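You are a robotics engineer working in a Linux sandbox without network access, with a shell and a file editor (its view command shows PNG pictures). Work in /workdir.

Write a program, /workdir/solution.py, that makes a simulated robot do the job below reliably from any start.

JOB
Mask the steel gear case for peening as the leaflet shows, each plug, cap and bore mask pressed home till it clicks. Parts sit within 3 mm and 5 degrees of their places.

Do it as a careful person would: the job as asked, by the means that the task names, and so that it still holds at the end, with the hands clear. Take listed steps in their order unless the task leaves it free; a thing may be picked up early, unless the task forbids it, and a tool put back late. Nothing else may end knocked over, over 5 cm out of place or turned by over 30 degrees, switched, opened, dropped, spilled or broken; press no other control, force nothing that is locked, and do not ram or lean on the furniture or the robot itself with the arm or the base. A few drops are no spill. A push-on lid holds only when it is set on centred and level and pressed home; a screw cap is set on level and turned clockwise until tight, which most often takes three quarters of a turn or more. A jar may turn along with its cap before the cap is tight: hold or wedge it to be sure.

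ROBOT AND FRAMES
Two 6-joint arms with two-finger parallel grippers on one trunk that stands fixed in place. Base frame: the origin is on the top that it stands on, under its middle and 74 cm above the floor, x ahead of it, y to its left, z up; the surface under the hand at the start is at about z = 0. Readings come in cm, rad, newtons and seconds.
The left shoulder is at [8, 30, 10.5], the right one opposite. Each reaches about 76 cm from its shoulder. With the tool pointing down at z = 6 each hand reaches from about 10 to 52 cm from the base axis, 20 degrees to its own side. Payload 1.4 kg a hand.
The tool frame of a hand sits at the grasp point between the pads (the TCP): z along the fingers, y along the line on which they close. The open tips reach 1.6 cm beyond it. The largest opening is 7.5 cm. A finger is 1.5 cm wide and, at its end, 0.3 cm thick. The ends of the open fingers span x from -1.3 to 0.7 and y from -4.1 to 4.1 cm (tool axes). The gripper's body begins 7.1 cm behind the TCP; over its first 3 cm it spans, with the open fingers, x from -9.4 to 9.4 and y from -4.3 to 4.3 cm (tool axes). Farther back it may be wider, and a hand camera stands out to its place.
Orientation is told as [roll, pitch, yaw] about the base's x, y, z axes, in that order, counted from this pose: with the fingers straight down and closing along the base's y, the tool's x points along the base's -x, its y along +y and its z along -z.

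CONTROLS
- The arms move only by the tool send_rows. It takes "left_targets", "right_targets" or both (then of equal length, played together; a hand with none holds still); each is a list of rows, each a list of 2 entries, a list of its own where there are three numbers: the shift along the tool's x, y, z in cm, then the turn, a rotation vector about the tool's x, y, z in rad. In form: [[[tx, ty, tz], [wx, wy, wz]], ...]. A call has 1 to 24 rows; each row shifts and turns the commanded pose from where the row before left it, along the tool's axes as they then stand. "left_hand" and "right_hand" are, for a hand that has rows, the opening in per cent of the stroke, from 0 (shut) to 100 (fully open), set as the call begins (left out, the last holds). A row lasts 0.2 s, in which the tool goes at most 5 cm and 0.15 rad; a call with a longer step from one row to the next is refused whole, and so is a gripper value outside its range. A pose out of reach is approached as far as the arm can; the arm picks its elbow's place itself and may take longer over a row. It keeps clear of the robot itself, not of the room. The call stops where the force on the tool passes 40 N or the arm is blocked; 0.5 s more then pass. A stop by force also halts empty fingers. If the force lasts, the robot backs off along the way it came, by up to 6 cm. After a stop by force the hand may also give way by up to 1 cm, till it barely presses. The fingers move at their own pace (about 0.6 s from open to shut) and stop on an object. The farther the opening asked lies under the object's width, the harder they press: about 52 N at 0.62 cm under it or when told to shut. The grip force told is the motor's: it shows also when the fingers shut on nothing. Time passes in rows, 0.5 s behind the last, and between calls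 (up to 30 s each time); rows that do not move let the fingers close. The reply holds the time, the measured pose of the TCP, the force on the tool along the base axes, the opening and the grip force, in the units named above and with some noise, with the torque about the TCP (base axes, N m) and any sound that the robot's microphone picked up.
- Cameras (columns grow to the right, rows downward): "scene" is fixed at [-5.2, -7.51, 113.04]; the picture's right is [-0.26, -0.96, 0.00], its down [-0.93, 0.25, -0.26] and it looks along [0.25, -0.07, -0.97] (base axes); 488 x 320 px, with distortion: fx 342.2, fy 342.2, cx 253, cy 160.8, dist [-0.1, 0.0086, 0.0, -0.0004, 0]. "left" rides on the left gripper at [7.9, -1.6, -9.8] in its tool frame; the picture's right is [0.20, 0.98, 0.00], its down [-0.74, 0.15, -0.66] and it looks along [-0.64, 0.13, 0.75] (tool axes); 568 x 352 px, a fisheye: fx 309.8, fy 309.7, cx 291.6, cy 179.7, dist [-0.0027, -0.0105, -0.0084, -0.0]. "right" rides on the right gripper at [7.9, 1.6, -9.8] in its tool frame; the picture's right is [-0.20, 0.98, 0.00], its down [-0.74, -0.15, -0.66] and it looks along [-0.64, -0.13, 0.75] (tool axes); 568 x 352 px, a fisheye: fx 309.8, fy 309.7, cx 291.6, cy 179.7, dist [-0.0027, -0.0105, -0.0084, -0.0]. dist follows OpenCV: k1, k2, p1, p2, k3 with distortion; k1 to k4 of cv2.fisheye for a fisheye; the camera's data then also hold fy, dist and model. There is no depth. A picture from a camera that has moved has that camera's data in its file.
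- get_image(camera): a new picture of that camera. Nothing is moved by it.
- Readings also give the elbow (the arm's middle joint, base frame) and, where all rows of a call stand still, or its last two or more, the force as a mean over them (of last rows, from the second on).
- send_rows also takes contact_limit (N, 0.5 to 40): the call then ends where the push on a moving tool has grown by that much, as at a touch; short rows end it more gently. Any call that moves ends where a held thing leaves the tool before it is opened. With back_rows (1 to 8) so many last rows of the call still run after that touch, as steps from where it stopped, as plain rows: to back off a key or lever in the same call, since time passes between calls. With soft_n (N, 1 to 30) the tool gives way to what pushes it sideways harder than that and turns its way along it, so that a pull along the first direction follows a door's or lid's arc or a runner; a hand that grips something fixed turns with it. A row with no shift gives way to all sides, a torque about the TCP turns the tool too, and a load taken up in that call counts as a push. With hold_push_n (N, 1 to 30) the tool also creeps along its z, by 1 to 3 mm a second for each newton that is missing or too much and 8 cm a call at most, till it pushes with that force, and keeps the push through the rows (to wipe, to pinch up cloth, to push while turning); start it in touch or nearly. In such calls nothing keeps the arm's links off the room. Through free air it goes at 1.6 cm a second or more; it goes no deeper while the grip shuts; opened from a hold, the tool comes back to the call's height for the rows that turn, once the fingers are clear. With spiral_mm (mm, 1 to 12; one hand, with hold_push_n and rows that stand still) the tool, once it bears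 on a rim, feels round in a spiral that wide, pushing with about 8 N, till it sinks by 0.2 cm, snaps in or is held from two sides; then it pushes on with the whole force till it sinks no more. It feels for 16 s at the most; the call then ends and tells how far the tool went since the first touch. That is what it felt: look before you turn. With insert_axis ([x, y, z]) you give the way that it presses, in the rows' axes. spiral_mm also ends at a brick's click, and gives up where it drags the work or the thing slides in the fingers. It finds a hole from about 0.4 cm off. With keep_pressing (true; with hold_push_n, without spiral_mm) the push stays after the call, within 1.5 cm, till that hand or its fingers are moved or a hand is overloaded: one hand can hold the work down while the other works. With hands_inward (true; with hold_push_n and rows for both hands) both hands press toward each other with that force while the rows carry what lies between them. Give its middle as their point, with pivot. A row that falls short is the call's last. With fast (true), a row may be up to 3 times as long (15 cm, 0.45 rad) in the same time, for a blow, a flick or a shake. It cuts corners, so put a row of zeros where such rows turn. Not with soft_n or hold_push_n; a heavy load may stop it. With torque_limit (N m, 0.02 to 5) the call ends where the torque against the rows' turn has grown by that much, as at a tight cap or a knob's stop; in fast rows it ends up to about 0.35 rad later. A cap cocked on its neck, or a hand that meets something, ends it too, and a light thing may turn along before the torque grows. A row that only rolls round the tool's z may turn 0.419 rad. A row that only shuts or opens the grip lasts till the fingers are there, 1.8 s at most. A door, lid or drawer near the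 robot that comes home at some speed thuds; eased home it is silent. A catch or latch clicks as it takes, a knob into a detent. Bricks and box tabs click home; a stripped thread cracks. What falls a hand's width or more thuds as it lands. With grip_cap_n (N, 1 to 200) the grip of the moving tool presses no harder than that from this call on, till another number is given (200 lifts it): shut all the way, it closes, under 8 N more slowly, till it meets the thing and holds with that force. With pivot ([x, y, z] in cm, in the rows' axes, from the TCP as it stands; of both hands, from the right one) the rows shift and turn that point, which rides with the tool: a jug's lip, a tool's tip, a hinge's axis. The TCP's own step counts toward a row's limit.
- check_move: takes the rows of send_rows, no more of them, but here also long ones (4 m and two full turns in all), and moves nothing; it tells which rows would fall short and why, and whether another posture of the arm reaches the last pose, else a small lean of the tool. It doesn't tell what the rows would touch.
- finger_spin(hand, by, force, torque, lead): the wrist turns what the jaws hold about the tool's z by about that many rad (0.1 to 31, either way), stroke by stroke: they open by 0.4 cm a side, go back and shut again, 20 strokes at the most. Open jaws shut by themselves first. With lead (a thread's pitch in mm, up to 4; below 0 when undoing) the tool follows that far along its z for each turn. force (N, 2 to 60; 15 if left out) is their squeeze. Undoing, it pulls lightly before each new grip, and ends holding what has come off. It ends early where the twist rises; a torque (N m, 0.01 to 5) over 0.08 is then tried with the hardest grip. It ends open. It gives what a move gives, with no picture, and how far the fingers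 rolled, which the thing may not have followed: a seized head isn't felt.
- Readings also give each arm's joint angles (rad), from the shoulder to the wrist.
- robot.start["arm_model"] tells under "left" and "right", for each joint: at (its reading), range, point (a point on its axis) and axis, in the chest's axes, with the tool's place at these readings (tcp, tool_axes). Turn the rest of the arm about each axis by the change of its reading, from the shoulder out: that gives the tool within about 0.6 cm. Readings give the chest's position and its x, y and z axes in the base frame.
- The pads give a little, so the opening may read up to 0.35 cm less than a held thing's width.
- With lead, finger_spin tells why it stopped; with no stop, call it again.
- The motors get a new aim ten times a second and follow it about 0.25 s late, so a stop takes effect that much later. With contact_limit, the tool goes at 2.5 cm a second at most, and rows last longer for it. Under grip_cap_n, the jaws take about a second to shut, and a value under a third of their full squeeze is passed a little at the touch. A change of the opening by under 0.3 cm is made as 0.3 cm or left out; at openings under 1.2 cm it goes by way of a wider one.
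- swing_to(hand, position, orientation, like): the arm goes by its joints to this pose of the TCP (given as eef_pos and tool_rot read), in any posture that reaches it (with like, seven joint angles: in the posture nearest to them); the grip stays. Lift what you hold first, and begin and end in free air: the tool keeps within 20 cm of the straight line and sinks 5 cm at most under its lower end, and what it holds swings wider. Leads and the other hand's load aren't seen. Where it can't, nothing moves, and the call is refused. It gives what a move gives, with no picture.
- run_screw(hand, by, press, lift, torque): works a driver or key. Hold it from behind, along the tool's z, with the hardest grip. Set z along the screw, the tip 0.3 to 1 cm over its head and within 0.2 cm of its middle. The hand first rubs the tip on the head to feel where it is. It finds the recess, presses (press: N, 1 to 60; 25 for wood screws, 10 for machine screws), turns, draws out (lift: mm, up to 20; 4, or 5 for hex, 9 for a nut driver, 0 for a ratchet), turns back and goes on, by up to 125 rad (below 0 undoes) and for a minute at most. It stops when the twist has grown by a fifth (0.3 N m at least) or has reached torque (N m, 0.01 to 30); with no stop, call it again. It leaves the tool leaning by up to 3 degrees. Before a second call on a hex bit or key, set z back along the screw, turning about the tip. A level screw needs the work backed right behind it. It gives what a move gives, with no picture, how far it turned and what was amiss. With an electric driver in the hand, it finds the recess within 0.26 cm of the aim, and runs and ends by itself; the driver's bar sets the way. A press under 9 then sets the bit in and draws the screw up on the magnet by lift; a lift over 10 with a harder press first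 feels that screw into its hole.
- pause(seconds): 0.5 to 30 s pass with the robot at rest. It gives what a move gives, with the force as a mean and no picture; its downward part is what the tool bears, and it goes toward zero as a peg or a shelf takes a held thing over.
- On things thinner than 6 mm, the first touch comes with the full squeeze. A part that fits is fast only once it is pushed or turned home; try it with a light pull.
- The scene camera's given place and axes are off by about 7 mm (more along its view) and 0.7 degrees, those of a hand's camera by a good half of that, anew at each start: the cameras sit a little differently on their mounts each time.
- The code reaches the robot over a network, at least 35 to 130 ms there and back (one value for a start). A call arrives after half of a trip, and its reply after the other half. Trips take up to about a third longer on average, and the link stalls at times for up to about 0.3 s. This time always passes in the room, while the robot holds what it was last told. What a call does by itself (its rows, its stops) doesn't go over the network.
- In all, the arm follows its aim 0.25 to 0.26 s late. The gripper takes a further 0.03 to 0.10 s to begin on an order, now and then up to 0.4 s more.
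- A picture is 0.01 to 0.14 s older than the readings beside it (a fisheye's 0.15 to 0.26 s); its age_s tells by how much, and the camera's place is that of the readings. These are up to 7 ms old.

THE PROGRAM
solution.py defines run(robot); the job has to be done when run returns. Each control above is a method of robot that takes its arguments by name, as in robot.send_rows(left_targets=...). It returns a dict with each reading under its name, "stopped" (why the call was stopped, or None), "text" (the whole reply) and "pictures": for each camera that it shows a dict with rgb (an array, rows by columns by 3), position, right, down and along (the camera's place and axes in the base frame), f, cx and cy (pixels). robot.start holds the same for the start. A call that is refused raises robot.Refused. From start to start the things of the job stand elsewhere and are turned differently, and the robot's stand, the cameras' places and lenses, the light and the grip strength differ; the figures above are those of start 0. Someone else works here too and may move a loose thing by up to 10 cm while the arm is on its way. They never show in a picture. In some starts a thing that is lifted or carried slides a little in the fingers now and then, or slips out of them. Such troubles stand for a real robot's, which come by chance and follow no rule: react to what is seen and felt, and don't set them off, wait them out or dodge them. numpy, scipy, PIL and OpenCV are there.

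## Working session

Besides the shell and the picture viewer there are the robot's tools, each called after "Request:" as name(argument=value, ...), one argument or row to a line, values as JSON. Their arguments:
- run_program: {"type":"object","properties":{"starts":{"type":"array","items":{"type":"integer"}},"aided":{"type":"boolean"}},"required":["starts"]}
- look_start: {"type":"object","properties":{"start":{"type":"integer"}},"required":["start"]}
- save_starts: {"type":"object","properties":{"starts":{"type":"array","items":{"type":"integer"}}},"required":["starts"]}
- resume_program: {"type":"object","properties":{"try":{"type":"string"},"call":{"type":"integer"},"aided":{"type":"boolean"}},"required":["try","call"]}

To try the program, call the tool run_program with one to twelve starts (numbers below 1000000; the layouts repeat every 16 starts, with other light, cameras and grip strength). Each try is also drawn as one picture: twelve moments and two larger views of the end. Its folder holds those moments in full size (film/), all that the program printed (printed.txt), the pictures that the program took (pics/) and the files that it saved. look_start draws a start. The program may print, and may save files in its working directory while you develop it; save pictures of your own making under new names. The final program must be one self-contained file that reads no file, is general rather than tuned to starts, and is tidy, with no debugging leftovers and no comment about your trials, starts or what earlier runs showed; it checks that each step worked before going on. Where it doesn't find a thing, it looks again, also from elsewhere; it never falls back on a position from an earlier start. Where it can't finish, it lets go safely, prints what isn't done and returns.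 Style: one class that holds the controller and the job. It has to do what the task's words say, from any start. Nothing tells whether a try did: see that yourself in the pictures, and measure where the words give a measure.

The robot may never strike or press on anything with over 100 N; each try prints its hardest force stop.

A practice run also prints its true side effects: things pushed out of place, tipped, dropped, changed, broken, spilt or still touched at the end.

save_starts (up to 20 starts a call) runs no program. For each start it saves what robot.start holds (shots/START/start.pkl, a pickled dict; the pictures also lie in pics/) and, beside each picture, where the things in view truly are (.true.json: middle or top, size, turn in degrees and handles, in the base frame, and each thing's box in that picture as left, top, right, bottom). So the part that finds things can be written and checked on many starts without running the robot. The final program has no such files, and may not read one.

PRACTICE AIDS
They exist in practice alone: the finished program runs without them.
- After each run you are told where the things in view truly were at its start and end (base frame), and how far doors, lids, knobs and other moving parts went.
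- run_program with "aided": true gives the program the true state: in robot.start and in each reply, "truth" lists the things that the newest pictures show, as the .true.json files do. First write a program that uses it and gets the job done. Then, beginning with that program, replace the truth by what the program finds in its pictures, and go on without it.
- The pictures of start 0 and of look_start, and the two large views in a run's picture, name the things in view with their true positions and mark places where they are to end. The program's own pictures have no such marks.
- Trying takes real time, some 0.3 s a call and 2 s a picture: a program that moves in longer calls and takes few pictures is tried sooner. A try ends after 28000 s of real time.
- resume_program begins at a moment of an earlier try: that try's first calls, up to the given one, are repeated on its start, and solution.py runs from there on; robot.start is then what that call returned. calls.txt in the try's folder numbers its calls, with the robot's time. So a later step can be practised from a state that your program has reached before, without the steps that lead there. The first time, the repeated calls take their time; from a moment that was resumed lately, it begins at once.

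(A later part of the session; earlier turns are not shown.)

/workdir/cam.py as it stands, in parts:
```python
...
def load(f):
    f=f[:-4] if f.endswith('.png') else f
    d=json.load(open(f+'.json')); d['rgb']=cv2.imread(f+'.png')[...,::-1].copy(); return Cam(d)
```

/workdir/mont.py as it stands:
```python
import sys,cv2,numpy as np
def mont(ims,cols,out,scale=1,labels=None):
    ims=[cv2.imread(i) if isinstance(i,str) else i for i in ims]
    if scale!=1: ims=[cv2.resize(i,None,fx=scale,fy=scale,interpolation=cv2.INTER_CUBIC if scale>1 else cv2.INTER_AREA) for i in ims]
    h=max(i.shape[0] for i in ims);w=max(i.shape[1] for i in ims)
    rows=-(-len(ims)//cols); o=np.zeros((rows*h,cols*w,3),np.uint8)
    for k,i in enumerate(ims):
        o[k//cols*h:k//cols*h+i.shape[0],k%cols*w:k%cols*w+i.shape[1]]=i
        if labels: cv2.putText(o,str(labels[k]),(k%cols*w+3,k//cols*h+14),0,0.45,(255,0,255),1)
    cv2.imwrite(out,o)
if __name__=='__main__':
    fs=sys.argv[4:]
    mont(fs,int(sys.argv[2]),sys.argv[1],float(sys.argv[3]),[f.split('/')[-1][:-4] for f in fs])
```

```bash
cd /workdir; tail -c +29001 src/e_job.py; cat dev_tail.py x1.py build.sh
```

```text
ts(kind), len(HEADINGS))
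        tools = np.vstack([seat_place(self.case, index) @ pose(axes=HEADINGS) @ np.linalg.inv(grip)
                           for index in self.open_seats(kind)])
        above = shifted(tools, UP * (way_in(kind) + HOVER))
        return seats, tools, np.minimum(self.room(hand, tools), self.room(hand, above))

    def fitters(self, kind):
        """The hands that reach an open seat of this kind; those that do so with ease, if there are any."""
        room = {hand: self.seat_poses(hand, kind, head_hold(kind, PARTS[kind].take))[2].max() for hand in SIDE}
        return [hand for hand in SIDE if room[hand] >= min(0.15, max(room.values()))]

    def useful(self, hand, use, fitters):
        return (use == "fit" and hand in fitters) or (use == "pass" and OTHER[hand] in fitters)

    def plan_pick(self, part):
        fitters, ways = self.fitters(part.kind), grips(part.kind, part.place)
        for careful in (True, False):
            heights, best = self.heights(part, careful), None
            for hand, way in product(SIDE, ways):
                if not len(way.tools):
                    continue
                room = np.minimum(self.room(hand, way.tools), self.room(hand, backed(way.tools, STANDOFF)))
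                points = hand_points(way.gap)
                space = np.min([self.clearance(heights, backed(way.tools, by), points) for by in (0, 1.5)], 0)
                change = np.linalg.norm(step_between(self.tool(hand), backed(way.tools, STANDOFF))
                                        / ([3.0] * 3 + [0.5] * 3), axis=1)
                score = (2 * np.minimum(room, 0.2) - way.cost - 0.1 * np.minimum(change, 1.5)
                         + self.useful(hand, way.use, fitters) * (1.0 if part.fails < 2 else -0.2)
                         + 0.2 * min(part.fails, 3) * self.random.random(len(room)))
                score[(room < 0.04) | (space < 0)] = -np.inf
                if score.max() > (-np.inf if best is None else best.score):
                    use = way.use if self.useful(hand, way.use, fitters) else "move"
                    best = SimpleNamespace(score=score.max(), hand=hand, tool=way.tools[score.argmax()],
                                           gap=way.gap, use=use)
            if best:
                return best
        raise RuntimeError(f"no way to take a {NAMES[part.kind]}")

    def pick(self, part):
        """Lifts a part, after a last look from just above it; returns the plan that it was taken by."""
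        plan = self.plan_pick(part)
        for _ in range(4):
            hand, above = plan.hand, backed(plan.tool, STANDOFF)
            self.set_gap(hand, plan.gap)
            self.travel(hand, above)
            if not self.make_out(self.look(hand), part):
                part.place = None
                raise RuntimeError(f"lost sight of a {NAMES[part.kind]}")
            plan = self.plan_pick(part)
            change = step_between(above, backed(plan.tool, STANDOFF))
            if plan.hand == hand and np.linalg.norm(change[:3]) < 1.6 and np.linalg.norm(change[3:]) < 0.35:
                break
        else:
            raise RuntimeError(f"a {NAMES[part.kind]} shows differently in each picture")
        place, part.place = part.place, None
        self.set_gap(hand, plan.gap)
        self.glide(hand, backed(plan.tool, 1.6))
        stopped = self.glide(hand, plan.tool, contact_limit=15)
        if stopped and step_between(self.tool(hand), plan.tool)[2] > 0.35:
            raise RuntimeError(f"the fingers met something beside a {NAMES[part.kind]}")
        if not stopped:
            self.settle(hand, plan.tool, UP * TIP, np.array([0.12, 0.2, 0.25]), 2)
        self.shut(hand, part.kind, place)
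        self.forget(part)
        self.glide(hand, shifted(backed(self.tool(hand), 1.5), UP * 2.5))
        return plan

    def put_down(self, hand):
        """Sets the held part on a free spot, placed and turned so that it can be taken as its seat needs."""
        held = self.held[hand]
        kind, heights = held.kind, self.heights()
        resting = resting_like(self.tool(hand) @ held.grip, kind)
        free = cv2.distanceTransform((heights == 0).astype(np.uint8), cv2.DIST_L2, 5) * CELL - PARTS[kind].radius
        spots = GRID[::8, ::8][(free[::8, ::8] > 2.2) & (GRID[::8, ::8, 0] > 12)]
        spots = spots[(abs(spots[:, 1]) < 36) & (spots[:, 0] < 46)]
        turns = pose(spots[:, None], HEADINGS[::2]).reshape(-1, 4, 4)
        tools = turns @ resting @ np.linalg.inv(held.grip)
        room = np.minimum(self.room(hand, tools), self.room(hand, shifted(tools, UP * STANDOFF)))
        onward, fitters = np.full(len(tools), -1.0), self.fitters(kind)
        for picker, way in product(SIDE, grips(kind, resting)):
            if self.useful(picker, way.use, fitters) and len(way.tools):
                for tool in way.tools[(way.cost <= way.cost.min()) & (way.cost < 0.1)][::6]:
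                    onward = np.maximum(onward, self.room(picker, turns @ backed(tool, STANDOFF)))
        score = np.minimum(room, 0.15) + np.minimum(onward, 0.3) + 0.04 * np.minimum(free[cells(turns[:, :3, 3])], 6)
        order = [k for k in np.argsort(-score)[:600] if room[k] > 0.04]
        order = [k for k, space in zip(order, self.clearance(heights, backed(tools[order], 0.3),
                                                             hand_points(self.gap(hand) + 1))) if space > 0]
        if not order:
            raise RuntimeError(f"no free spot for a {NAMES[kind]}")
        tool, place = tools[order[0]], turns[order[0]] @ resting
        self.travel(hand, shifted(tool, UP * STANDOFF))
        self.glide(hand, shifted(tool, UP * 0.8))
        self.glide(hand, tool, contact_limit=8)
        self.release(hand)
        self.parts.append(SimpleNamespace(kind=kind, spot=middle(place, kind), place=place, worth=1.0, fails=0))
        self.glide(hand, backed(self.tool(hand), STANDOFF))

    def see_held(self, view, hand):
        """Finds in the hand's own picture how the part lies in its fingers."""
        held = self.held[hand]
        fit = track_part(view, held.kind, view.tool @ held.grip, (0.25, 0.12, 0.08), 12)
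        if not fit or fit.share < 0.5:
            raise RuntimeError(f"the {NAMES[held.kind]} does not lie in the fingers as it should")
        held.grip = np.linalg.inv(view.tool) @ fit.place

    def plan_pass(self, giver):
        """The giver's pose for a pass, and which of the two crossed poses the taker has."""
        held, taker = self.held[giver], OTHER[giver]
        if giver not in self.meetings:
            spots = np.array(list(product((17, 21, 25, 30, 35), (-12, -6, 0, 6, 12), (7, 10, 13))), float)
            leans = turn(list(product(np.arange(-1.2, 1.21, 0.3), np.arange(-1.2, 1.21, 0.3), [0])))
            self.meetings[giver] = pose(spots[:, None], (HEADINGS[::2, None] @ DOWN @ leans).reshape(-1, 3, 3))
            self.meetings[giver] = self.meetings[giver][self.room(giver, self.meetings[giver]) > 0.25]
        tools = self.meetings[giver]
        takers = taker_poses(tools @ held.grip, tools, held.kind, PARTS[held.kind].take)
        room = np.minimum(np.minimum(self.room(taker, takers), self.room(taker, backed(takers, 9))),
                          self.room(giver, tools))
        wrists = carry(takers, [[-4.4, 0, -26]])[..., 0, :2], carry(tools, [[-4.4, 0, -20]])[..., 0, :2]
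        post = np.minimum(*(np.linalg.norm(wrist, axis=-1) for wrist in wrists))
        score = (np.minimum(room, 0.45) - 0.015 * tools[:, 2, 3] - 0.15 * self.on_case(tools[:, :3, 3], 4)
                 - np.maximum(17 - post, 0))
        heights = self.heights()
        for crossing, index in zip(*np.unravel_index(np.argsort(-score, axis=None)[:3000], score.shape)):
            poses = np.array([tools[index], takers[crossing, index], backed(takers[crossing, index], 9)])
            if room[crossing, index] > 0.1 and self.clearance(heights, poses, hand_points(3)).min() > 2.5:
                return tools[index], crossing
        raise RuntimeError("no place for the hands to meet")

    def pass_on(self, giver):
        """Passes a part that is held by its foot to the other hand, which takes it by the head."""
        taker, held = OTHER[giver], self.held[giver]
        kind, part = held.kind, PARTS[held.kind]
        self.travel(giver, self.plan_pass(giver)[0])
        view = self.look(giver)
        self.see_held(view, giver)
        tool, crossing = self.plan_pass(giver)
        if np.linalg.norm(step_between(self.tool(giver), tool) / ([2.0] * 3 + [0.2] * 3)) > 1:
            crossing = int(np.argmax(self.room(taker, taker_poses(view.tool @ held.grip, view.tool, kind, part.take))))
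        gap = 2 * part.head + 1.0
        for take in np.arange(part.take, 0.5, -0.1):
            fingers = carry(taker_poses(held.grip, np.eye(4), kind, take)[crossing], np.vstack(finger_points(gap)))
            if not (fingers[:, 0] < EDGE + 0.22)[fingers[:, 2] < TIP + 0.2].any():
                break
        else:
            raise RuntimeError(f"too little of the {NAMES[kind]} stands out of the fingers")
        place = self.tool(giver) @ held.grip
        goal = taker_poses(place, self.tool(giver), kind, take)[crossing]
        self.set_gap(taker, gap)
        self.travel(taker, backed(goal, 9), alone=False)
        self.glide(taker, backed(goal, 2.2), pace=2.5)
        view = self.look(taker)
        fit = track_part(view, kind, self.tool(giver) @ held.grip, (0.5, 0.25, 0.05), 22)
        if not fit or fit.share < 0.5:
            raise RuntimeError(f"the {taker} camera does not make out the {NAMES[kind]} in the other hand")
        if part.is_cap and cap_mouth(view, kind, fit.place)[2] < 0.6:
            held.grip = flipped(held.grip, kind)
            raise RuntimeError(f"the {NAMES[kind]} is held the wrong way round")
        goal = taker_poses(fit.place, self.tool(giver), kind, take)[crossing]
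        self.settle(taker, goal, UP * TIP, np.array([0.12, 0.15, 0.15]))
        self.shut(taker, kind, fit.place)
        self.release(giver)
        self.glide(giver, self.tool(giver) @ pose([-3.5, 0, -2.5]))
        self.park(giver)

    def fit(self, hand):
        """Takes the held part to an open seat and presses it home."""
        held = self.held[hand]
        kind = held.kind
        seats, tools, room = self.seat_poses(hand, kind, held.grip)
        above = shifted(tools, UP * (way_in(kind) + HOVER))
        shown = self.shows(hand, above, carry(self.case, case_edges()[0][::12]))[0].mean(1)
        others = self.seat_poses(OTHER[hand], kind, held.grip)[2].reshape(-1, len(HEADINGS)).max(1)
        score = (2 * np.minimum(room, 0.25) + np.minimum(shown, 0.5) - 0.3 * (others > 0.15).repeat(len(HEADINGS))
                 - 5 * (room < 0.03) - 5 * (self.clearance(self.heights(), tools, hand_points(3)[-50:]) < 0.5))
        best = score.argmax()
        seat = seats[best]
        self.travel(hand, above[best])
        view = self.look(hand)
        case = self.see_case(view)
        if not case:
            raise RuntimeError("the case is not where it was")
        self.learn(view, case)
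        self.see_held(view, hand)
        home = seat_place(view.pose @ case.seen, seat)
        upright = pose(home[:3, 3], axes_from(home[:3, 2], (view.tool @ held.grip)[:3, 0]))
        goal = upright @ np.linalg.inv(held.grip)
        self.settle(hand, shifted(goal, UP * (way_in(kind) + 0.3)), held.grip[:3, 3], np.array([0.05, 0.05, 0.2]), 5)
        self.press(hand, seat, goal)
        self.release(hand)
        self.filled.add(seat)
        self.glide(hand, shifted(self.tool(hand), UP * 3.5))

    def press(self, hand, seat, goal):
        held = self.held[hand]
        reply = self.call("send_rows", **{hand + "_targets": [STILL] * 5}, hold_push_n=25, spiral_mm=4,
                          insert_axis=(-held.grip[:3, 2]).tolist())
        self.slack[hand] = np.zeros(6)

    # ------------------------------------------------------------ the job

    def advance(self, kind):
        """Brings one part a step nearer: to its seat, or to a spot from which it can be taken there."""
        part = self.next_part(kind)
        try:
            if part.place is None:
                self.examine(part)
            plan = self.pick(part)
        except RuntimeError:
            part.fails += 1
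            raise
        if plan.use == "move":
            self.put_down(plan.hand)
        elif plan.use == "pass":
            self.pass_on(plan.hand)
            self.fit(OTHER[plan.hand])
        else:
            self.fit(plan.hand)

    def let_go(self):
        """Backs both hands off, and puts down what they hold."""
        for hand in sorted(SIDE, key=lambda hand: self.held[hand] is not None):
            try:
                tool = self.tool(hand)
                if self.apart(hand, tool) < 5 or self.clearance(self.heights(), tool, self.load_points(hand)) < 2:
                    self.glide(hand, backed(tool, STANDOFF))
                if self.held[hand] is not None:
                    self.put_down(hand)
            except RuntimeError as trouble:
                print(f"While letting go: {trouble}.")

    def work(self):
        self.sweep(self.calibrate())
        for kind in ORDER:
            for _ in range(8 + 4 * len(self.open_seats(kind))):
                if not self.open_seats(kind):
                    break
                try:
                    self.advance(kind)
                except RuntimeError as trouble:
                    print(f"Trying again: {trouble}.")
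                    self.let_go()
            if self.open_seats(kind):
                return

    def run(self):
        try:
            self.work()
            for hand in SIDE:
                self.park(hand)
        except RuntimeError as trouble:
            print(f"Stopped: {trouble}.")
        missing = [NAMES[kind] for kind in ORDER for _ in self.open_seats(kind)]
        print("Not fitted: " + ", ".join(missing) + "." if missing else "The case is masked.")


def run(robot):
    Masker(robot).run()


# ======== development tail
import pickle as _pk, time as _tm, traceback as _tb
np.set_printoptions(precision=2, suppress=True, linewidth=170)
_LOG = []
_NOTES = open("notes.txt", "w")
def note(*a): print(*a, file=_NOTES, flush=True)
class Recorder:
    def __init__(s, robot): s.r = robot; s.start = robot.start; s.Refused = robot.Refused; _LOG.append(("start", {}, robot.start)); s.n = 0
    def __getattr__(s, name):
        def f(**k):
            s.n += 1
            try: r = getattr(s.r, name)(**k)
            except s.Refused as e: _LOG.append((name, k, str(e))); note("   refused", name, e); raise
            _LOG.append((name, k, r))
            extra = [l for l in r["text"].split("\n") if l and not l.startswith(("left", "right", "chest", "clock"))] if name != "get_image" else []
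            if r.get("stopped") or extra: note("   reply", s.n, name, r.get("stopped"), extra)
            return r
        return f
_track = track_part
_VIEWS = []
def track_part(view, kind, place, spread, span):
    f = _track(view, kind, place, spread, span)
    note("   track", view.n, kind, None if not f else f"share {f.share:.2f} hits {f.hits} moved {(middle(f.place,kind)-middle(place,kind))} turn {np.degrees(np.arccos(min(1,f.place[:3,2]@place[:3,2]))):.0f} mid {middle(f.place,kind)} tilt {np.degrees(np.arccos(f.place[2,2])):.0f}" + (f" mouth {np.round(cap_mouth(view,kind,f.place),2)}" if PARTS[kind].is_cap else ""))
    _VIEWS.append((view.n, kind, view.pose, place, f and f.place, f and f.share, view.hands, spread, span))
    return f
class Dev(Masker):
    def look(s, camera):
        v = super().look(camera); v.n = s.robot.n; return v
    def see_case(s, view, case=None):
        f = super().see_case(view, case)
        note("   case", view.n, view.camera, None if not f else f"share {f.share:.2f} hits {f.hits} off {step_between(s.case, view.pose @ f.seen) * [1,1,1,57,57,57]}")
        return f
    def plan_pick(s, part):
        p = super().plan_pick(part); note("   plan", p.hand, p.use, round(p.gap, 2), "z", p.tool[:3, 2], "score %.2f" % p.score); return p
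    def settle(s, hand, goal, point, within, tries=3):
        n = s.robot.n; super().settle(hand, goal, point, within, tries)
        note("   settle", s.robot.n - n, (carry(s.tool(hand), [point]) - carry(goal, [point]))[0] @ goal[:3, :3])
    def shut(s, hand, kind, place):
        try: super().shut(hand, kind, place)
        finally: note("   shut", hand, s.gap(hand), s.now[hand + "_gripper_force"])
    def see_held(s, view, hand):
        super().see_held(view, hand); g = s.held[hand].grip; note("   held foot", g[:3, 3], "axis", g[:3, 2])
    def sweep(s, views=()):
        super().sweep(views)
        for h in SIDE: note("errors", h, np.degrees(s.errors[h][:10]), s.errors[h][10:13], np.degrees(s.errors[h][13:]))
        note("case", s.case[:3, 3], [(p.kind, p.spot[:2].round(0).tolist(), round(float(p.worth), 2)) for p in sorted(s.parts, key=lambda p: p.kind)])
        cv2.imwrite("map.png", np.clip(s.heights()[::-1, ::-1] * 20, 0, 255).astype(np.uint8))
def _wrap(name):
    base = getattr(Dev, name)
    def f(s, *a, **k):
        note(f"[{s.robot.n} t={s.now['clock']:.0f} real={_tm.time()-_T0:.0f}]", name, *[(x.kind, x.spot) if hasattr(x, "spot") else x for x in a if isinstance(x, (str, int, np.integer)) or hasattr(x, "spot")])
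        try: return base(s, *a, **k)
        except RuntimeError as e:
            if name in ("advance", "calibrate"): note("!!", e)
            raise
    setattr(Dev, name, f)
for _n in ("calibrate", "sweep", "advance", "examine", "pick", "put_down", "pass_on", "fit", "press", "let_go"): _wrap(_n)
_T0 = _tm.time()
#EXTRA
def run(robot):
    m = Dev(Recorder(robot))
    try: m.run()
    except KeyboardInterrupt: pass
    except Exception: note(_tb.format_exc()); print(_tb.format_exc()[-1200:])
    finally:
        note("end", m.now["clock"], _tm.time() - _T0)
        _pk.dump((_LOG, _VIEWS, {k: v for k, v in m.__dict__.items() if k not in ("robot", "meetings", "now")}), open("log.pkl", "wb"))
_press = Dev.press
def press(s, hand, seat, goal):
    note("   before", step_between(goal, s.tool(hand))[:3], s.now[hand + "_ft_force"])
    _press(s, hand, seat, goal)
    note("   after", step_between(goal, s.tool(hand)), s.now[hand + "_ft_force"], s.gap(hand), s.now["clock"])
    s.look(hand)
Dev.press = press
_adv = Dev.advance
def advance(s, kind):
    if len(s.filled) >= 4 or s.now["clock"] > 330: raise KeyboardInterrupt
    _adv(s, kind)
Dev.advance = advance
#!/bin/bash
# build.sh final | dev [extra.py]
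cd /workdir
cat src/a_geom.py src/b_things.py src/c_vision.py src/d_plan.py src/e_job.py > core.py
if [ "$1" = final ]; then cp core.py solution.py; else
python3 - "$2" <<'P'
import sys
t=open('dev_tail.py').read()
if sys.argv[1]: t=t.replace('#EXTRA',open(sys.argv[1]).read())
open('solution.py','w').write(open('core.py').read()+t)
P
fi
python3 -m pyflakes core.py 2>/dev/null; python3 -c "import core"
```

```bash
cd /workdir; cat runs/009_start10/notes.txt | cut -c1-330 | head -60; python3 - <<'E'
import pickle
for d in ('009_start0','009_start10'):
    log,views,st=pickle.load(open(f'runs/{d}/log.pkl','rb'))
    for i,(n,k,r) in enumerate(log):
        if 'hold_push_n' in k: print(d,i,k); print(r['text']); print(log[i-1][2]['text'][:900])
E
```

```text
[0 t=0 real=0] calibrate
   case 8 left None
   case 8 left share 0.77 hits 573 off [  -0.49   -3.32    0.12   -0.94    0.49 -178.66]
   case 11 left share 0.76 hits 408 off [ 0.03 -0.04  0.16 -0.48  0.62  0.04]
   case 14 left share 0.82 hits 646 off [ 0.06  0.22 -0.09  0.15 -0.24 -0.11]
   case 17 left share 0.81 hits 565 off [ 0.26 -0.08  0.21 -0.05 -0.84  0.03]
   case 20 left share 0.83 hits 599 off [-0.02 -0.02 -0.07 -0.08  0.16  0.08]
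   case 24 right share 0.82 hits 658 off [ 0.48  1.08  0.33  0.79 -1.87  1.34]
   case 27 right share 0.92 hits 664 off [ 0.45  0.09  0.6   0.94 -0.38 -0.85]
   case 30 right share 0.84 hits 495 off [-0.37 -0.28 -0.68 -0.81  1.11 -0.08]
   case 33 right share 0.87 hits 658 off [-0.09  0.06 -0.18 -0.03  0.45  0.11]
   case 36 right share 0.74 hits 563 off [ 0.   -0.08 -0.05  0.09 -0.11 -0.04]
[36 t=38 real=78] sweep
   refused swing_to it found no way there; nothing moved
errors left [ 0.16 -0.52 -0.18  0.26 -0.84  1.12  0.3   0.53  0.53  0.36] [ 0.41 -0.06 -0.98] [-0.46  0.33  0.14]
errors right [-1.01 -0.04 -1.05  1.78  0.86 -0.16  0.34  1.35 -0.52  1.41] [-0.23 -0.09  0.19] [-0.44  0.15  0.06]
case [32.27  3.89  0.  ] [('blue', [33.0, -36.0], 1.0), ('blue', [29.0, -34.0], 0.99), ('blue', [23.0, 31.0], 1.0), ('blue', [42.0, 32.0], 1.0), ('green', [35.0, 50.0], 0.96), ('orange', [7.0, -10.0], 0.98), ('red', [38.0, -31.0], 1.0), ('red', [43.0, -18.0], 1.0), ('red', [18.0, 20.0], 1.0), ('red', [19.0, 10.0], 1.0), ('red', 
[68 t=71 real=142] advance green
[68 t=71 real=142] examine ('green', array([34.72, 49.52,  1.2 ]))
   track 72 green share 0.96 hits 106 moved [-0.05 -0.02  0.1 ] turn 3 mid [34.72 49.88  1.8 ] tilt 3
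[72 t=76 real=150] pick ('green', array([34.72, 49.88,  1.8 ]))
   plan left fit 3.3 z [ 0.  0. -1.] score 1.25
   track 77 green share 0.97 hits 104 moved [-0.   -0.   -0.16] turn 4 mid [34.72 49.88  1.63] tilt 2
   plan left fit 3.3 z [ 0.  0. -1.] score 1.39
   settle 0 [ 0.06 -0.05  0.02]
   shut left 1.67 53.2
[81 t=84 real=165] fit left
   case 85 left share 0.79 hits 442 off [-0.09 -0.    0.01  0.09  0.07 -0.18]
   track 85 green share 0.91 hits 84 moved [-0.01  0.   -0.06] turn 2 mid [32.32  8.34  5.91] tilt 2
   held foot [ 0.06 -0.01  3.29] axis [ 0.02  0.01 -1.  ]
   settle 5 [-0.07 -0.16  0.12]
   before [-0.03 -0.14 -1.18] [2.7, -1.2, 1.2]
[90 t=92 real=187] press left 0
   reply 91 send_rows None ['the left tool went since the first touch: [0.01, -0.06, -0.02]']
   after [ 0.03 -0.18 -0.05 -0.    0.01 -0.  ] [1.6, 0.9, 9.7] 2.04 110.1
[95 t=114 real=245] advance orange
[95 t=114 real=245] examine ('orange', array([  7.31, -10.29,   1.2 ]))
   track 99 orange share 0.10 hits 11 moved [-0.44 -0.1   0.08] turn 1 mid [  5.5  -10.16   1.78] tilt 1
!! no small bore mask where one seemed to be
[102 t=120 real=259] let_go
[102 t=120 real=259] advance orange
[105 t=123 real=264] examine ('orange', array([ 8.04, -9.64,  1.2 ]))
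   track 108 orange share 1.00 hits 110 moved [0.85 0.47 0.5 ] turn 2 mid [ 7.02 -9.4   2.2 ] tilt 2
[108 t=126 real=270] pick ('orange', array([ 7.02, -9.4 ,  2.2 ]))
   plan left fit 3.3 z [ 0.  0. -1.] score 1.25
!! no free way for the left hand
[110 t=129 real=274] let_go
[110 t=129 real=274] advance orange
[110 t=129 real=274] pick ('orange', array([ 7.02, -9.4 ,  2.2 ]))
   plan right fit 3.3 z [ 0.  0. -1.] score 1.42
   track 115 orange share 0.93 hits 102 moved [ 0.03  0.16 -0.06] turn 1 mid [ 7.05 -9.24  2.14] tilt 1
   plan right fit 3.3 z [ 0.  0. -1.] score 1.55
   settle 0 [ 0.01 -0.03  0.04]
   shut right 1.93 52.9
[119 t=139 real=292] fit right
   case 122 right share 0.88 hits 359 off [-0.14  0.02  0.12  0.07  0.34  0.4 ]
   track 122 orange share 0.79 hits 77 moved [-0.   -0.02  0.05] turn 3 mid [32.2  -1.54  6.02] tilt 3
   held foot [0.07 0.08 3.22] axis [ 0.03 -0.04 -1.  ]
   settle 2 [ 0.02 -0.01 -0.1 ]
   before [ 0.05 -0.06 -1.4 ] [-3.9, -4.9, -1.9]
009_start0 86 {'right_targets': [[[0.0, 0.0, 0.0], [0.0, 0.0, 0.0]], [[0.0, 0.0, 0.0], [0.0, 0.0, 0.0]], [[0.0, 0.0, 0.0], [0.0, 0.0, 0.0]], [[0.0, 0.0, 0.0], [0.0, 0.0, 0.0]], [[0.0, 0.0, 0.0], [0.0, 0.0, 0.0]]], 'hold_push_n': 25, 'spiral_mm': 4, 'insert_axis': [0.012383402462669056, 0.004441628670734067, 0.999913457893331]}
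clock: 101.8
left_eef_pos: [18.32, 40.28, 12.31]
left_tool_rot: [-0.002, -0.089, 0.705]
left_ft_force: [1.4, 1.1, 0.7]
left_mean force: [0.43, 0.05, -0.92]
left_torque: [-0.03, 0.01, 0.02]
left_finger_gap: 7.5
left_gripper_force: 0.0
left_joint angles: [-0.698, -0.342, 0.0, 2.103, 1.292, 1.569, 0.007]
left_elbow: [0.7, 25.58, 35.4]
right_eef_pos: [32.64, -21.26, 5.37]
right_tool_rot: [0.054, -0.037, -0.682]
right_ft_force: [0.8, -0.6, 1.2]
right_mean force: [-0.22, -0.75, 9.15]
right_torque: [-0.07, 0.08, 0.0]
right_finger_gap: 2.07
right_gripper_force: 52.0
right_joint angles: [0.192, 0.11, 0.0, 1.991, 0.976, 1.564, 0.874]
right_elbow: [10.81, -29.09, 36.7]
right joints allow a turn about the tool's z of: [1.047, -3.142]
the right tool went since the first touch: [-0.02, 0.05, -0.13]
chest position: [-0.0, -0.0, 10.49]
chest axes: [[1.0, 0.0, 0.0], [0.0, 1.0, 0.0], [0.0, 0.0, 1.0]]
heard: snap
stopped in row 5 (right hand): it sank and bears again, or is held from two sides; the commanded pose is now the measured one
clock: 86.5
left_eef_pos: [18.3, 40.27, 12.28]
left_tool_rot: [-0.004, -0.086, 0.707]
left_ft_force: [1.0, 0.1, -1.0]
left_torque: [0.02, -0.06, 0.02]
left_finger_gap: 7.5
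left_gripper_force: 0.1
left_joint angles: [-0.7, -0.342, 0.0, 2.105, 1.293, 1.569, 0.007]
left_elbow: [0.79, 25.61, 35.4]
right_eef_pos: [32.7, -21.39, 6.63]
right_tool_rot: [0.053, -0.028, -0.695]
right_ft_force: [3.1, 0.3, -0.2]
right_torque: [-0.01, 0.01, -0.02]
right_finger_gap: 2.07
right_gripper_force: 52.2
right_joint angles: [0.183, 0.105, 0.0, 1.948, 1.031, 1.559, 0.878]
right_elbow: [10.7, -29.09, 36.8]
right joints allow a turn about the tool's z of: [1.047, -3.142]
chest position: [-0.0, -0.0, 10.49]
chest axes: [[1.0, 0.0, 0.0], [0.0, 1.0, 0.0], [0.0, 0.0, 1.0]]
009_start0 112 {'right_targets': [[[0.0, 0.0, 0.0], [0.0, 0.0, 0.0]], [[0.0, 0.0, 0.0], [0.0, 0.0, 0.0]], [[0.0, 0.0, 0.0], [0.0, 0.0, 0.0]], [[0.0, 0.0, 0.0], [0.0, 0.0, 0.0]], [[0.0, 0.0, 0.0], [0.0, 0.0, 0.0]]], 'hold_push_n': 25, 'spiral_mm': 4, 'insert_axis': [-0.014857307763120801, -0.03376154498341314, 0.9993194776868727]}
clock: 143.7
left_eef_pos: [18.32, 40.28, 12.32]
left_tool_rot: [-0.002, -0.089, 0.705]
left_ft_force: [0.1, 0.4, 0.9]
left_mean force: [0.1, 0.21, -0.03]
left_torque: [0.0, -0.02, -0.02]
left_finger_gap: 7.5
left_gripper_force: 0.1
left_joint angles: [-0.698, -0.344, 0.0, 2.103, 1.293, 1.569, 0.007]
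left_elbow: [0.7, 25.58, 35.4]
right_eef_pos: [33.17, -31.45, 6.27]
right_tool_rot: [0.047, -0.061, -0.004]
right_ft_force: [1.9, -1.1, 9.8]
right_mean force: [-0.36, 0.13, 9.24]
right_torque: [-0.13, -0.01, -0.02]
right_finger_gap: 2.05
right_gripper_force: 52.1
right_joint angles: [-0.073, 0.143, 0.0, 1.915, 1.026, 1.518, -0.07]
right_elbow: [11.7, -30.39, 36.59]
right joints allow a turn about the tool's z of: [2.269, -2.094]
the right tool went since the first touch: [-0.03, -0.04, -0.01]
chest position: [-0.0, -0.0, 10.49]
chest axes: [[1.0, 0.0, 0.0001], [0.0, 1.0, -0.0001], [-0.0001, 0.0001, 1.0]]
clock: 125.9
left_eef_pos: [18.32, 40.28, 12.32]
left_tool_rot: [-0.002, -0.089, 0.705]
left_ft_force: [0.9, 0.8, 0.2]
left_torque: [-0.02, 0.02, 0.0]
left_finger_gap: 7.5
left_gripper_force: 0.0
left_joint angles: [-0.698, -0.344, 0.0, 2.103, 1.293, 1.569, 0.007]
left_elbow: [0.7, 25.58, 35.4]
right_eef_pos: [32.84, -31.49, 6.79]
right_tool_rot: [0.049, -0.042, 0.0]
right_ft_force: [-1.2, 0.5, -2.0]
right_torque: [-0.02, 0.01, 0.01]
right_finger_gap: 2.05
right_gripper_force: 51.9
right_joint angles: [-0.075, 0.143, 0.0, 1.895, 1.066, 1.518, -0.075]
right_elbow: [11.7, -30.39, 36.59]
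right joints allow a turn about the tool's z of: [2.269, -2.094]
chest position: [-0.0, -0.0, 10.49]
chest axes: [[1.0, 0.0, 0.0], [0.0, 1.0, 0.0], [0.0, 0.0, 1.0]]
009_start10 91 {'left_targets': [[[0.0, 0.0, 0.0], [0.0, 0.0, 0.0]], [[0.0, 0.0, 0.0], [0.0, 0.0, 0.0]], [[0.0, 0.0, 0.0], [0.0, 0.0, 0.0]], [[0.0, 0.0, 0.0], [0.0, 0.0, 0.0]], [[0.0, 0.0, 0.0], [0.0, 0.0, 0.0]]], 'hold_push_n': 25, 'spiral_mm': 4, 'insert_axis': [-0.01589202915732171, -0.007017831123080828, 0.9998490853391765]}
clock: 110.1
left_eef_pos: [32.56, 8.09, 5.29]
left_tool_rot: [0.02, 0.018, 0.014]
left_ft_force: [1.6, 0.9, 9.7]
left_mean force: [-0.31, 1.02, 8.87]
left_torque: [-0.11, -0.05, 0.01]
left_finger_gap: 2.04
left_gripper_force: 53.1
left_joint angles: [0.616, 0.461, 0.0, 1.545, 1.161, 1.576, 0.632]
left_elbow: [17.19, 22.0, 34.1]
right_eef_pos: [18.09, -40.34, 12.44]
right_tool_rot: [0.0, -0.091, -0.697]
right_ft_force: [-0.9, 0.6, -0.9]
right_mean force: [-0.98, 0.5, -0.89]
right_torque: [-0.03, 0.0, 0.0]
right_finger_gap: 7.5
right_gripper_force: 0.0
right_joint angles: [-0.703, -0.351, 0.0, 2.103, 1.299, 1.571, -0.009]
right_elbow: [0.6, -25.39, 35.3]
left joints allow a turn about the tool's z of: [2.793, -1.396]
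the left tool went since the first touch: [0.01, -0.06, -0.02]
chest position: [0.0, -0.01, 10.48]
chest axes: [[1.0, 0.0, 0.0001], [0.0, 1.0, 0.0], [-0.0001, 0.0, 1.0]]
clock: 92.2
left_eef_pos: [32.65, 8.12, 6.42]
left_tool_rot: [0.014, -0.002, 0.012]
left_ft_force: [2.7, -1.2, 1.2]
left_torque: [0.04, 0.02, -0.05]
left_finger_gap: 2.04
left_gripper_force: 53.3
left_joint angles: [0.618, 0.44, 0.0, 1.529, 1.182, 1.583, 0.63]
left_elbow: [16.81, 22.3, 34.39]
right_eef_pos: [18.05, -40.32, 12.4]
right_tool_rot: [0.0, -0.089, -0.696]
right_ft_force: [-1.4, -0.7, -0.6]
right_torque: [-0.01, 0.05, 0.03]
right_finger_gap: 7.5
right_gripper_force: 0.0
right_joint angles: [-0.705, -0.351, 0.0, 2.107, 1.297, 1.571, -0.009]
right_elbow: [0.6, -25.39, 35.3]
left joints allow a turn about the tool's z of: [2.793, -1.396]
chest position: [0.0, -0.01, 10.48]
chest axes: [[1.0, 0.0, 0.0], [0.0, 1.0, 0.0], [0.0, 0.0, 1.0]]
009_start10 125 {'right_targets': [[[0.0, 0.0, 0.0], [0.0, 0.0, 0.0]], [[0.0, 0.0, 0.0], [0.0, 0.0, 0.0]], [[0.0, 0.0, 0.0], [0.0, 0.0, 0.0]], [[0.0, 0.0, 0.0], [0.0, 0.0, 0.0]], [[0.0, 0.0, 0.0], [0.0, 0.0, 0.0]]], 'hold_push_n': 25, 'spiral_mm': 4, 'insert_axis': [-0.03231289418286374, 0.03828962027335826, 0.9987441022838879]}
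clock: 160.7
left_eef_pos: [18.25, 40.47, 12.51]
left_tool_rot: [0.009, -0.091, 0.702]
left_ft_force: [0.9, 0.0, 0.3]
left_mean force: [0.97, 0.44, 0.54]
left_torque: [0.08, 0.03, 0.02]
left_finger_gap: 3.35
left_gripper_force: 0.1
left_joint angles: [-0.698, -0.342, 0.0, 2.096, 1.299, 1.58, 0.003]
left_elbow: [0.69, 25.6, 35.39]
right_eef_pos: [32.33, -0.12, 6.55]
right_tool_rot: [-0.105, 0.056, 2.108]
right_ft_force: [0.1, 1.6, 12.6]
right_mean force: [-2.35, -0.96, 8.98]
right_torque: [0.05, 0.05, -0.04]
right_finger_gap: 2.03
right_gripper_force: 52.9
right_joint angles: [0.988, 0.501, 0.0, 1.447, 1.122, 1.667, -1.126]
right_elbow: [14.1, -17.71, 33.69]
right joints allow a turn about the tool's z of: [3.316, -0.873]
the right tool went since the first touch: [0.05, -0.1, -0.05]
chest position: [0.0, -0.01, 10.48]
chest axes: [[1.0, 0.0, 0.0001], [0.0, 1.0, 0.0], [-0.0001, 0.0, 1.0]]
clock: 143.2
left_eef_pos: [18.28, 40.48, 12.53]
left_tool_rot: [0.011, -0.091, 0.702]
left_ft_force: [1.8, 0.8, 0.9]
left_torque: [0.08, 0.0, 0.03]
left_finger_gap: 3.35
left_gripper_force: 0.1
left_joint angles: [-0.698, -0.342, 0.0, 2.094, 1.299, 1.581, 0.003]
left_elbow: [0.81, 25.6, 35.4]
right_eef_pos: [32.21, -0.39, 7.07]
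right_tool_rot: [-0.075, 0.028, 2.101]
right_ft_force: [-3.9, -4.9, -1.9]
right_torque: [0.03, 0.02, -0.01]
right_finger_gap: 2.03
right_gripper_force: 52.7
right_joint angles: [0.97, 0.501, 0.0, 1.417, 1.166, 1.628, -1.134]
right_elbow: [14.29, -17.89, 33.7]
right joints allow a turn about the tool's z of: [3.316, -0.873]
chest position: [0.0, -0.01, 10.48]
chest axes: [[1.0, 0.0, 0.0], [0.0, 1.0, 0.0], [0.0, 0.0, 1.0]]
```

```bash
cd /workdir; ls runs/009_start0 runs/009_start0/pics | head -80; cat mock.py
```

```text
runs/009_start0:
calls.txt
film
film.png
log.pkl
map.png
notes.txt
pics
printed.txt
solution.py

runs/009_start0/pics:
000_left.json
000_left.png
000_right.json
000_right.png
000_scene.json
000_scene.png
004_scene.json
004_scene.png
007_right.json
007_right.png
011_right.json
011_right.png
016_right.json
016_right.png
019_right.json
019_right.png
023_right.json
023_right.png
029_left.json
029_left.png
032_left.json
032_left.png
036_left.json
036_left.png
039_left.json
039_left.png
043_left.json
043_left.png
046_left.json
046_left.png
050_left.json
050_left.png
053_left.json
053_left.png
057_left.json
057_left.png
062_right.json
062_right.png
065_right.json
065_right.png
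069_right.json
069_right.png
073_right.json
073_right.png
078_left.json
078_left.png
085_right.json
085_right.png
095_right.json
095_right.png
103_right.json
103_right.png
110_right.json
110_right.png
114_right.json
114_right.png
124_right.json
124_right.png
133_right.json
133_right.png
140_right.json
140_right.png
145_right.json
145_right.png
151_right.json
151_right.png
173_left.json
173_left.png
"""Offline stand-in for the robot: ideal kinematics + joint offsets, crude renderer. For logic checks only."""
import sys,os,pickle,json,glob,time,copy
from core import *
KIND=dict(red='red',yellow='yellow',blue='blue',white='white',large='green',small='orange')
COL=dict(red=(190,45,30),yellow=(200,155,25),blue=(35,75,160),white=(225,220,210),green=(50,130,65),orange=(225,100,25))
CASEY=[-25.6,-15.6,-25.6,-26,-15,-25,-26,-27,-25,-27.6,3.6,14,-21,-16.4,-26.8,-22]
class Refused(Exception): pass
class Mock:
    Refused=Refused
    def __init__(s,n,slip=0):
        s.rng=rng=np.random.default_rng(n);k=n%16;s.slip=slip
        s.st=st=pickle.load(open(f'/workdir/shots/{k}/start.pkl','rb'))
        s.case=pose([27.5 if k==6 else 32.5,CASEY[k],0]);s.t=0;s.calls=0;s.pics=0
        s.racks=[pose([31.5,CASEY[k]+d,0],turn(UP*rng.normal(0,.1))) for d in(25.5,-25.5)]
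        s.leaf=pose([rng.uniform(49,53),CASEY[k]+rng.uniform(-8,8),0],turn(UP*rng.uniform(-.15,.15)))
        T={}
        for f in glob.glob(f'/workdir/shots/{k}/pics/*.true.json'):
            d=json.load(open(f));d=d['things'] if isinstance(d,dict) else d
            for t in d:
                if t['name'].split()[0] in KIND: T[tuple(t['centre'])]=KIND[t['name'].split()[0]]
        if n>=32: T={}
        s.parts=[]
        for kind in ORDER:
            P=[np.array(c) for c,kk in T.items() if kk==kind]
            while len(P)<sum(x[0]==kind for x in SEATS):
                c=np.array([rng.uniform(8,50),rng.uniform(-72,42),0]);r=min(np.hypot(c[0]-6,c[1]-30*i) for i in(1,-1));R=PARTS[kind].radius
                if 10<r<57 and np.hypot(*c[:2])>12 and s.floor(c,R+1.2)==0 and all(np.linalg.norm(c[:2]-np.array(o)[:2])>4+R for o in list(T)+P+[p['P'][:3,3] for p in s.parts]) : P.append(c)
            for c in P:
                while carry(np.linalg.inv(s.leaf),[c])[0,0]>-2.5 and abs(carry(np.linalg.inv(s.leaf),[c])[0,1])<23: s.leaf=shifted(s.leaf,[1,0,0])
                tilt=PARTS[kind].lying or 0
                if kind=='white' and rng.random()<.5: tilt=0
                s.parts.append(dict(kind=kind,P=s.rest(kind,c,turn(UP*rng.uniform(0,7))@turn([0,tilt,0])),hands={},seat=None))
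        s.q={};s.g={h:7.5 for h in SIDE};s.err={h:np.r_[rng.normal(0,.022,6),np.zeros(4)] for h in SIDE};s.mt={};s.me={}
        for h in SIDE:
            T=pose(st[h+'_eef_pos'],Rotation.from_euler('xyz',st[h+'_tool_rot']).as_matrix()@DOWN);s.q[h]=joints_for(SIDE[h],T)
            s.mt[h]=np.linalg.inv(T)@make_view(st['pictures'][h]).told;s.me[h]=nudge(np.r_[rng.normal(0,.3,3),rng.normal(0,.005,3)])
        s.start=s.reply();s.start['pictures']={c:s.picture(c) for c in('left','right','scene')}
    def floor(s,c,m=0):
        if (np.abs(carry(np.linalg.inv(s.case),[c])[0,:2])<np.array(PLATE[:2])+m).all(): return 1.5
        if any((np.abs(carry(np.linalg.inv(r),[c])[0,:2])<6.5+m).all() for r in s.racks): return 1.6
        return 0
    def rest(s,kind,c,R):
        P=pose(axes=R);return shifted(P,(np.array(c)-middle(P,kind))*[1,1,0]+UP*(s.floor(c)-underside(P,kind)))
    def tool(s,h): return arm_shape(SIDE[h],s.q[h]+s.err[h][:6])[0]
    def reply(s,stopped=None,text=''):
        r=dict(stopped=stopped,text=text,clock=s.t)
        for h in SIDE:
            T=arm_shape(SIDE[h],s.q[h])[0];r[h+'_eef_pos']=T[:3,3].round(2).tolist();r[h+'_tool_rot']=Rotation.from_matrix(T[:3,:3]@DOWN).as_euler('xyz').round(3).tolist()
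            r[h+'_finger_gap']=s.g[h];r[h+'_gripper_force']=0;r[h+'_ft_force']=r[h+'_mean force']=[0,0,0]
        return r
    def drop(s,p,far=0):
        k=p['kind'];z=p['P'][:3,2];t=0 if (z[2]>.9 and PARTS[k].is_cap) or PARTS[k].lying is None else PARTS[k].lying
        p['hands']={};p['P']=s.rest(k,middle(p['P'],k)+s.rng.normal(0,.1+far,3),turn(UP*(np.arctan2(z[1],z[0])+s.rng.normal(0,.05+far)))@turn([0,t,0]))
    def setq(s,h,q):
        s.q[h]=q;T=s.tool(h)
        for p in s.parts:
            if h in p['hands'] and p['seat'] is None: p['P']=T@p['hands'][h]
        pts=carry(T,np.vstack(finger_points(s.g[h])))
        L=carry(np.linalg.inv(s.leaf),carry(T,hand_points(s.g[h])))
        if pts[:,2].min()<-.25 or ((L[:,0]*1.37>L[:,2]+1)&(abs(L[:,1])<21)).any(): print('COLLISION',h,s.calls,T[:3,3].round(1),pts[:,2].min().round(2))
    def swing_to(s,hand,position,orientation):
        q=joints_for(SIDE[hand],pose(position,Rotation.from_euler('xyz',orientation).as_matrix()@DOWN));s.calls+=1
        if (q<JOINT_LOW-.01).any() or (q>JOINT_HIGH+.01).any(): raise Refused('reach')
        for x in np.linspace(s.q[hand],q,8): s.setq(hand,x)
        s.t+=1.5
        for p in s.parts:
            if hand in p['hands'] and s.rng.random()<s.slip: s.drop(p,1.5);s.g[hand]=0
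        return s.reply()
    def pause(s,seconds): s.t+=seconds;s.calls+=1;return s.reply()
    def send_rows(s,**k):
        h='left' if 'left_targets' in k else 'right';s.calls+=1;text=''
        assert 1<=len(k[h+'_targets'])<=24
        if h+'_hand' in k:
            assert 0<=k[h+'_hand']<=100
            g=k[h+'_hand']*.075;T=s.tool(h)
            for p in s.parts:
                if h in p['hands'] and g>s.g[h]:
                    del p['hands'][h]
                    if not p['hands'] and p['seat'] is None: s.drop(p)
                elif g<s.g[h]:
                    G=np.linalg.inv(T)@p['P'];pr=PARTS[p['kind']].profile
                    pts=carry(G,np.vstack([ring(24)*np.interp(z,pr[:,0]+1e-6*np.arange(len(pr)),pr[:,1])+UP*z for z in np.arange(0,pr[-1,0]+.01,.1)]))
                    m=(pts[:,2]<TIP)&(pts[:,2]>-3)&(pts[:,0]<EDGE)&(pts[:,0]>np.interp(pts[:,2],FINGER[:,0],FINGER[:,1]))&(abs(pts[:,1])<s.g[h]/2+.2)
                    if m.any() and np.ptp(pts[m,1])>g:
                        g=np.ptp(pts[m,1]);p['hands'][h]=G if p['seat'] is not None else centred(G,p['kind'])
            s.g[h]=g
        T=arm_shape(SIDE[h],s.q[h])[0]
        for a,b in k[h+'_targets']:
            if np.linalg.norm(a)>5 or np.linalg.norm(b)>.15: raise Refused(f'long row {a} {b}')
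            T=T@nudge(np.r_[a,b]);s.t+=.2
        q=joints_for(SIDE[h],T);d=q-s.q[h]
        s.aim=getattr(s,'aim',{});e=s.aim.get(h,np.zeros(6));tgt=q+e
        qn=np.clip(np.clip(s.q[h],tgt-JOINT_FRICTION,tgt+JOINT_FRICTION),JOINT_LOW,JOINT_HIGH);s.aim[h]=np.clip(tgt-qn,-.02,.02);s.setq(h,qn);s.t+=.6
        if 'hold_push_n' in k:
            for p in s.parts:
                if h in p['hands']:
                    i=min(range(18),key=lambda i:np.linalg.norm((seat_place(s.case,i)-p['P'])[:2,3]));S=seat_place(s.case,i);d=(S-p['P'])[:3,3]
                    if np.linalg.norm(d[:2])<.45 and SEATS[i][0]==p['kind'] and p['P'][2,2]>.99:
                        s.setq(h,joints_for(SIDE[h],shifted(s.tool(h),d))-s.err[h][:6]);p['seat']=i;text='sound: a click'
                    else: print('MISS',d,p['P'][:3,2])
            s.t+=3
        return s.reply(None,text)
    def get_image(s,camera): s.calls+=1;s.pics+=1;return dict(pictures={camera:s.picture(camera)},text='',stopped=None)
    def picture(s,c):
        pic=dict(s.st['pictures'][c]);v=make_view(pic)
        if c in SIDE:
            told=arm_shape(SIDE[c],s.q[c])[0]@s.mt[c];v.pose=s.tool(c)@s.mt[c]@s.me[c]
            pic.update(position=told[:3,3],right=told[:3,0],down=told[:3,1],along=told[:3,2])
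        else: v.pose=v.told
        H,W=v.rgb.shape[:2];im=np.zeros((2*H,2*W,3),np.uint8);im[:]=(190,150,107)
        def poly(P,col,hull=True):
            if not hull: P=np.vstack([np.linspace(a,b,12) for a,b in zip(P,np.roll(P,-1,0))])
            if ((P-v.pose[:3,3])@v.pose[:3,2]).max()<1: return
            u=np.round((project(v,P)*2+.5)*8).astype(np.int32);cv2.fillPoly(im,[cv2.convexHull(u) if hull else u],tuple(int(x) for x in col),shift=3)
        def cyl(c,r,z0,z1,col,top):
            poly(np.vstack([ring(40)*r+c*[1,1,0]+UP*z for z in(z0,z1)]),col);poly(ring(40)*r+c*[1,1,0]+UP*z1,top)
        def slab(T,a,b,z,col,top):
            q=np.array([[a,b,0],[a,-b,0],[-a,-b,0],[-a,b,0]])
            for i in range(4): poly(carry(T,np.array([q[i],q[i-1],q[i-1]+UP*z,q[i]+UP*z])),col,False)
            poly(carry(T,q+UP*z),top,False)
        poly(carry(s.leaf,[[0,21,0],[0,-21,0],[19.3,-21,26.5],[19.3,21,26.5]]),(215,208,195),False)
        for r in s.racks: slab(r,6.5,6.5,1.6,(40,40,40),(62,64,66))
        slab(s.case,8.4,13.6,1.5,(70,70,70),(120,120,120))
        L=[]
        for i,(k,x,y) in enumerate(SEATS):
            cc=carry(s.case,[[x,y,0]])[0];o,n,t=BOSSES[k]
            def f(cc=cc,o=o,n=n,t=t):
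                cyl(cc,o,1.5,3,(80,80,80),(190,190,190))
                if t>3: cyl(cc,n,3,t,(90,90,90),(200,200,200))
                else: poly(ring(40)*n+cc+UP*3,(50,50,50))
            L.append((np.linalg.norm(cc+UP*2-v.pose[:3,3])+100,f))
        for p in s.parts:
            def f(p=p):
                pt=PARTS[p['kind']];col=np.array(COL[p['kind']])
                for pc in pt.shape[(p['seat'] is not None and not pt.is_cap):]: poly(carry(p['P'],np.vstack([ring(40)*r+UP*z for z,r in pc])),col)
                if pt.is_cap and (v.pose[:3,3]-p['P'][:3,3])@p['P'][:3,2]<0: poly(carry(p['P'],ring(30)*.4),col*.3)
            L.append((np.linalg.norm(middle(p['P'],p['kind'])-v.pose[:3,3])-1.5*bool(p['hands']),f))
        if c in SIDE:
            for sg in(1,-1):
                P=carry(s.tool(c),(np.vstack([FINGER_OUTLINE,[[.7,2,-7],[-7,0.1,-7]]])+[0,s.g[c]/2,0])*[1,sg,1]);L.append((13.2,lambda P=P:poly(P,(48,44,42),False)))
        for _,f in sorted(L,key=lambda a:-a[0]): f()
        im=cv2.GaussianBlur(cv2.resize(im,(W,H),interpolation=cv2.INTER_AREA),(0,0),.6)
        pic['rgb']=np.clip(im+s.rng.normal(0,2,im.shape),0,255).astype(np.uint8);return pic
if __name__=='__main__':
    n=int(sys.argv[1]);os.makedirs(f'/workdir/tmp/m{n}',exist_ok=True);src=open('/workdir/solution.py').read();os.chdir(f'/workdir/tmp/m{n}')
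    m=Mock(n,float(sys.argv[2]) if len(sys.argv)>2 else 0);G={};exec(compile(src,'/workdir/solution.py','exec'),G);t=time.time();G['run'](m)
    print(n,'seated',sum(p['seat'] is not None for p in m.parts),'t',round(m.t),'calls',m.calls,'pics',m.pics,'real',round(time.time()-t))
```

```bash
cd /workdir; ls runs/009_start0/pics/*.png | awk -F/ '{printf "%s ", $4}'; echo; ls runs/009_start10/pics/*.png | awk -F/ '{printf "%s ", $4}'; python3 mont.py tmp/a.png 2 1.4 runs/009_start0/pics/103_right.png runs/009_start0/pics/110_right.png runs/009_start0/pics/133_right.png runs/009_start0/pics/140_right.png
```

```text
000_left.png 000_right.png 000_scene.png 004_scene.png 007_right.png 011_right.png 016_right.png 019_right.png 023_right.png 029_left.png 032_left.png 036_left.png 039_left.png 043_left.png 046_left.png 050_left.png 053_left.png 057_left.png 062_right.png 065_right.png 069_right.png 073_right.png 078_left.png 085_right.png 095_right.png 103_right.png 110_right.png 114_right.png 124_right.png 133_right.png 140_right.png 145_right.png 151_right.png 173_left.png 176_left.png 180_left.png 185_right.png 190_right.png 209_left.png 214_right.png 218_right.png 241_left.png 247_right.png 
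000_left.png 000_right.png 000_scene.png 004_scene.png 008_left.png 012_left.png 015_left.png 019_left.png 022_left.png 027_right.png 031_right.png 034_right.png 038_right.png 041_right.png 046_left.png 050_left.png 056_left.png 061_left.png 066_right.png 069_right.png 072_right.png 076_right.png 079_right.png 084_left.png 090_left.png 099_left.png 109_left.png 116_right.png 119_right.png 122_scene.png 125_right.png 133_right.png 141_right.png 147_right.png 152_right.png 158_left.png 163_left.png 167_left.png 171_right.png 176_left.png 
```

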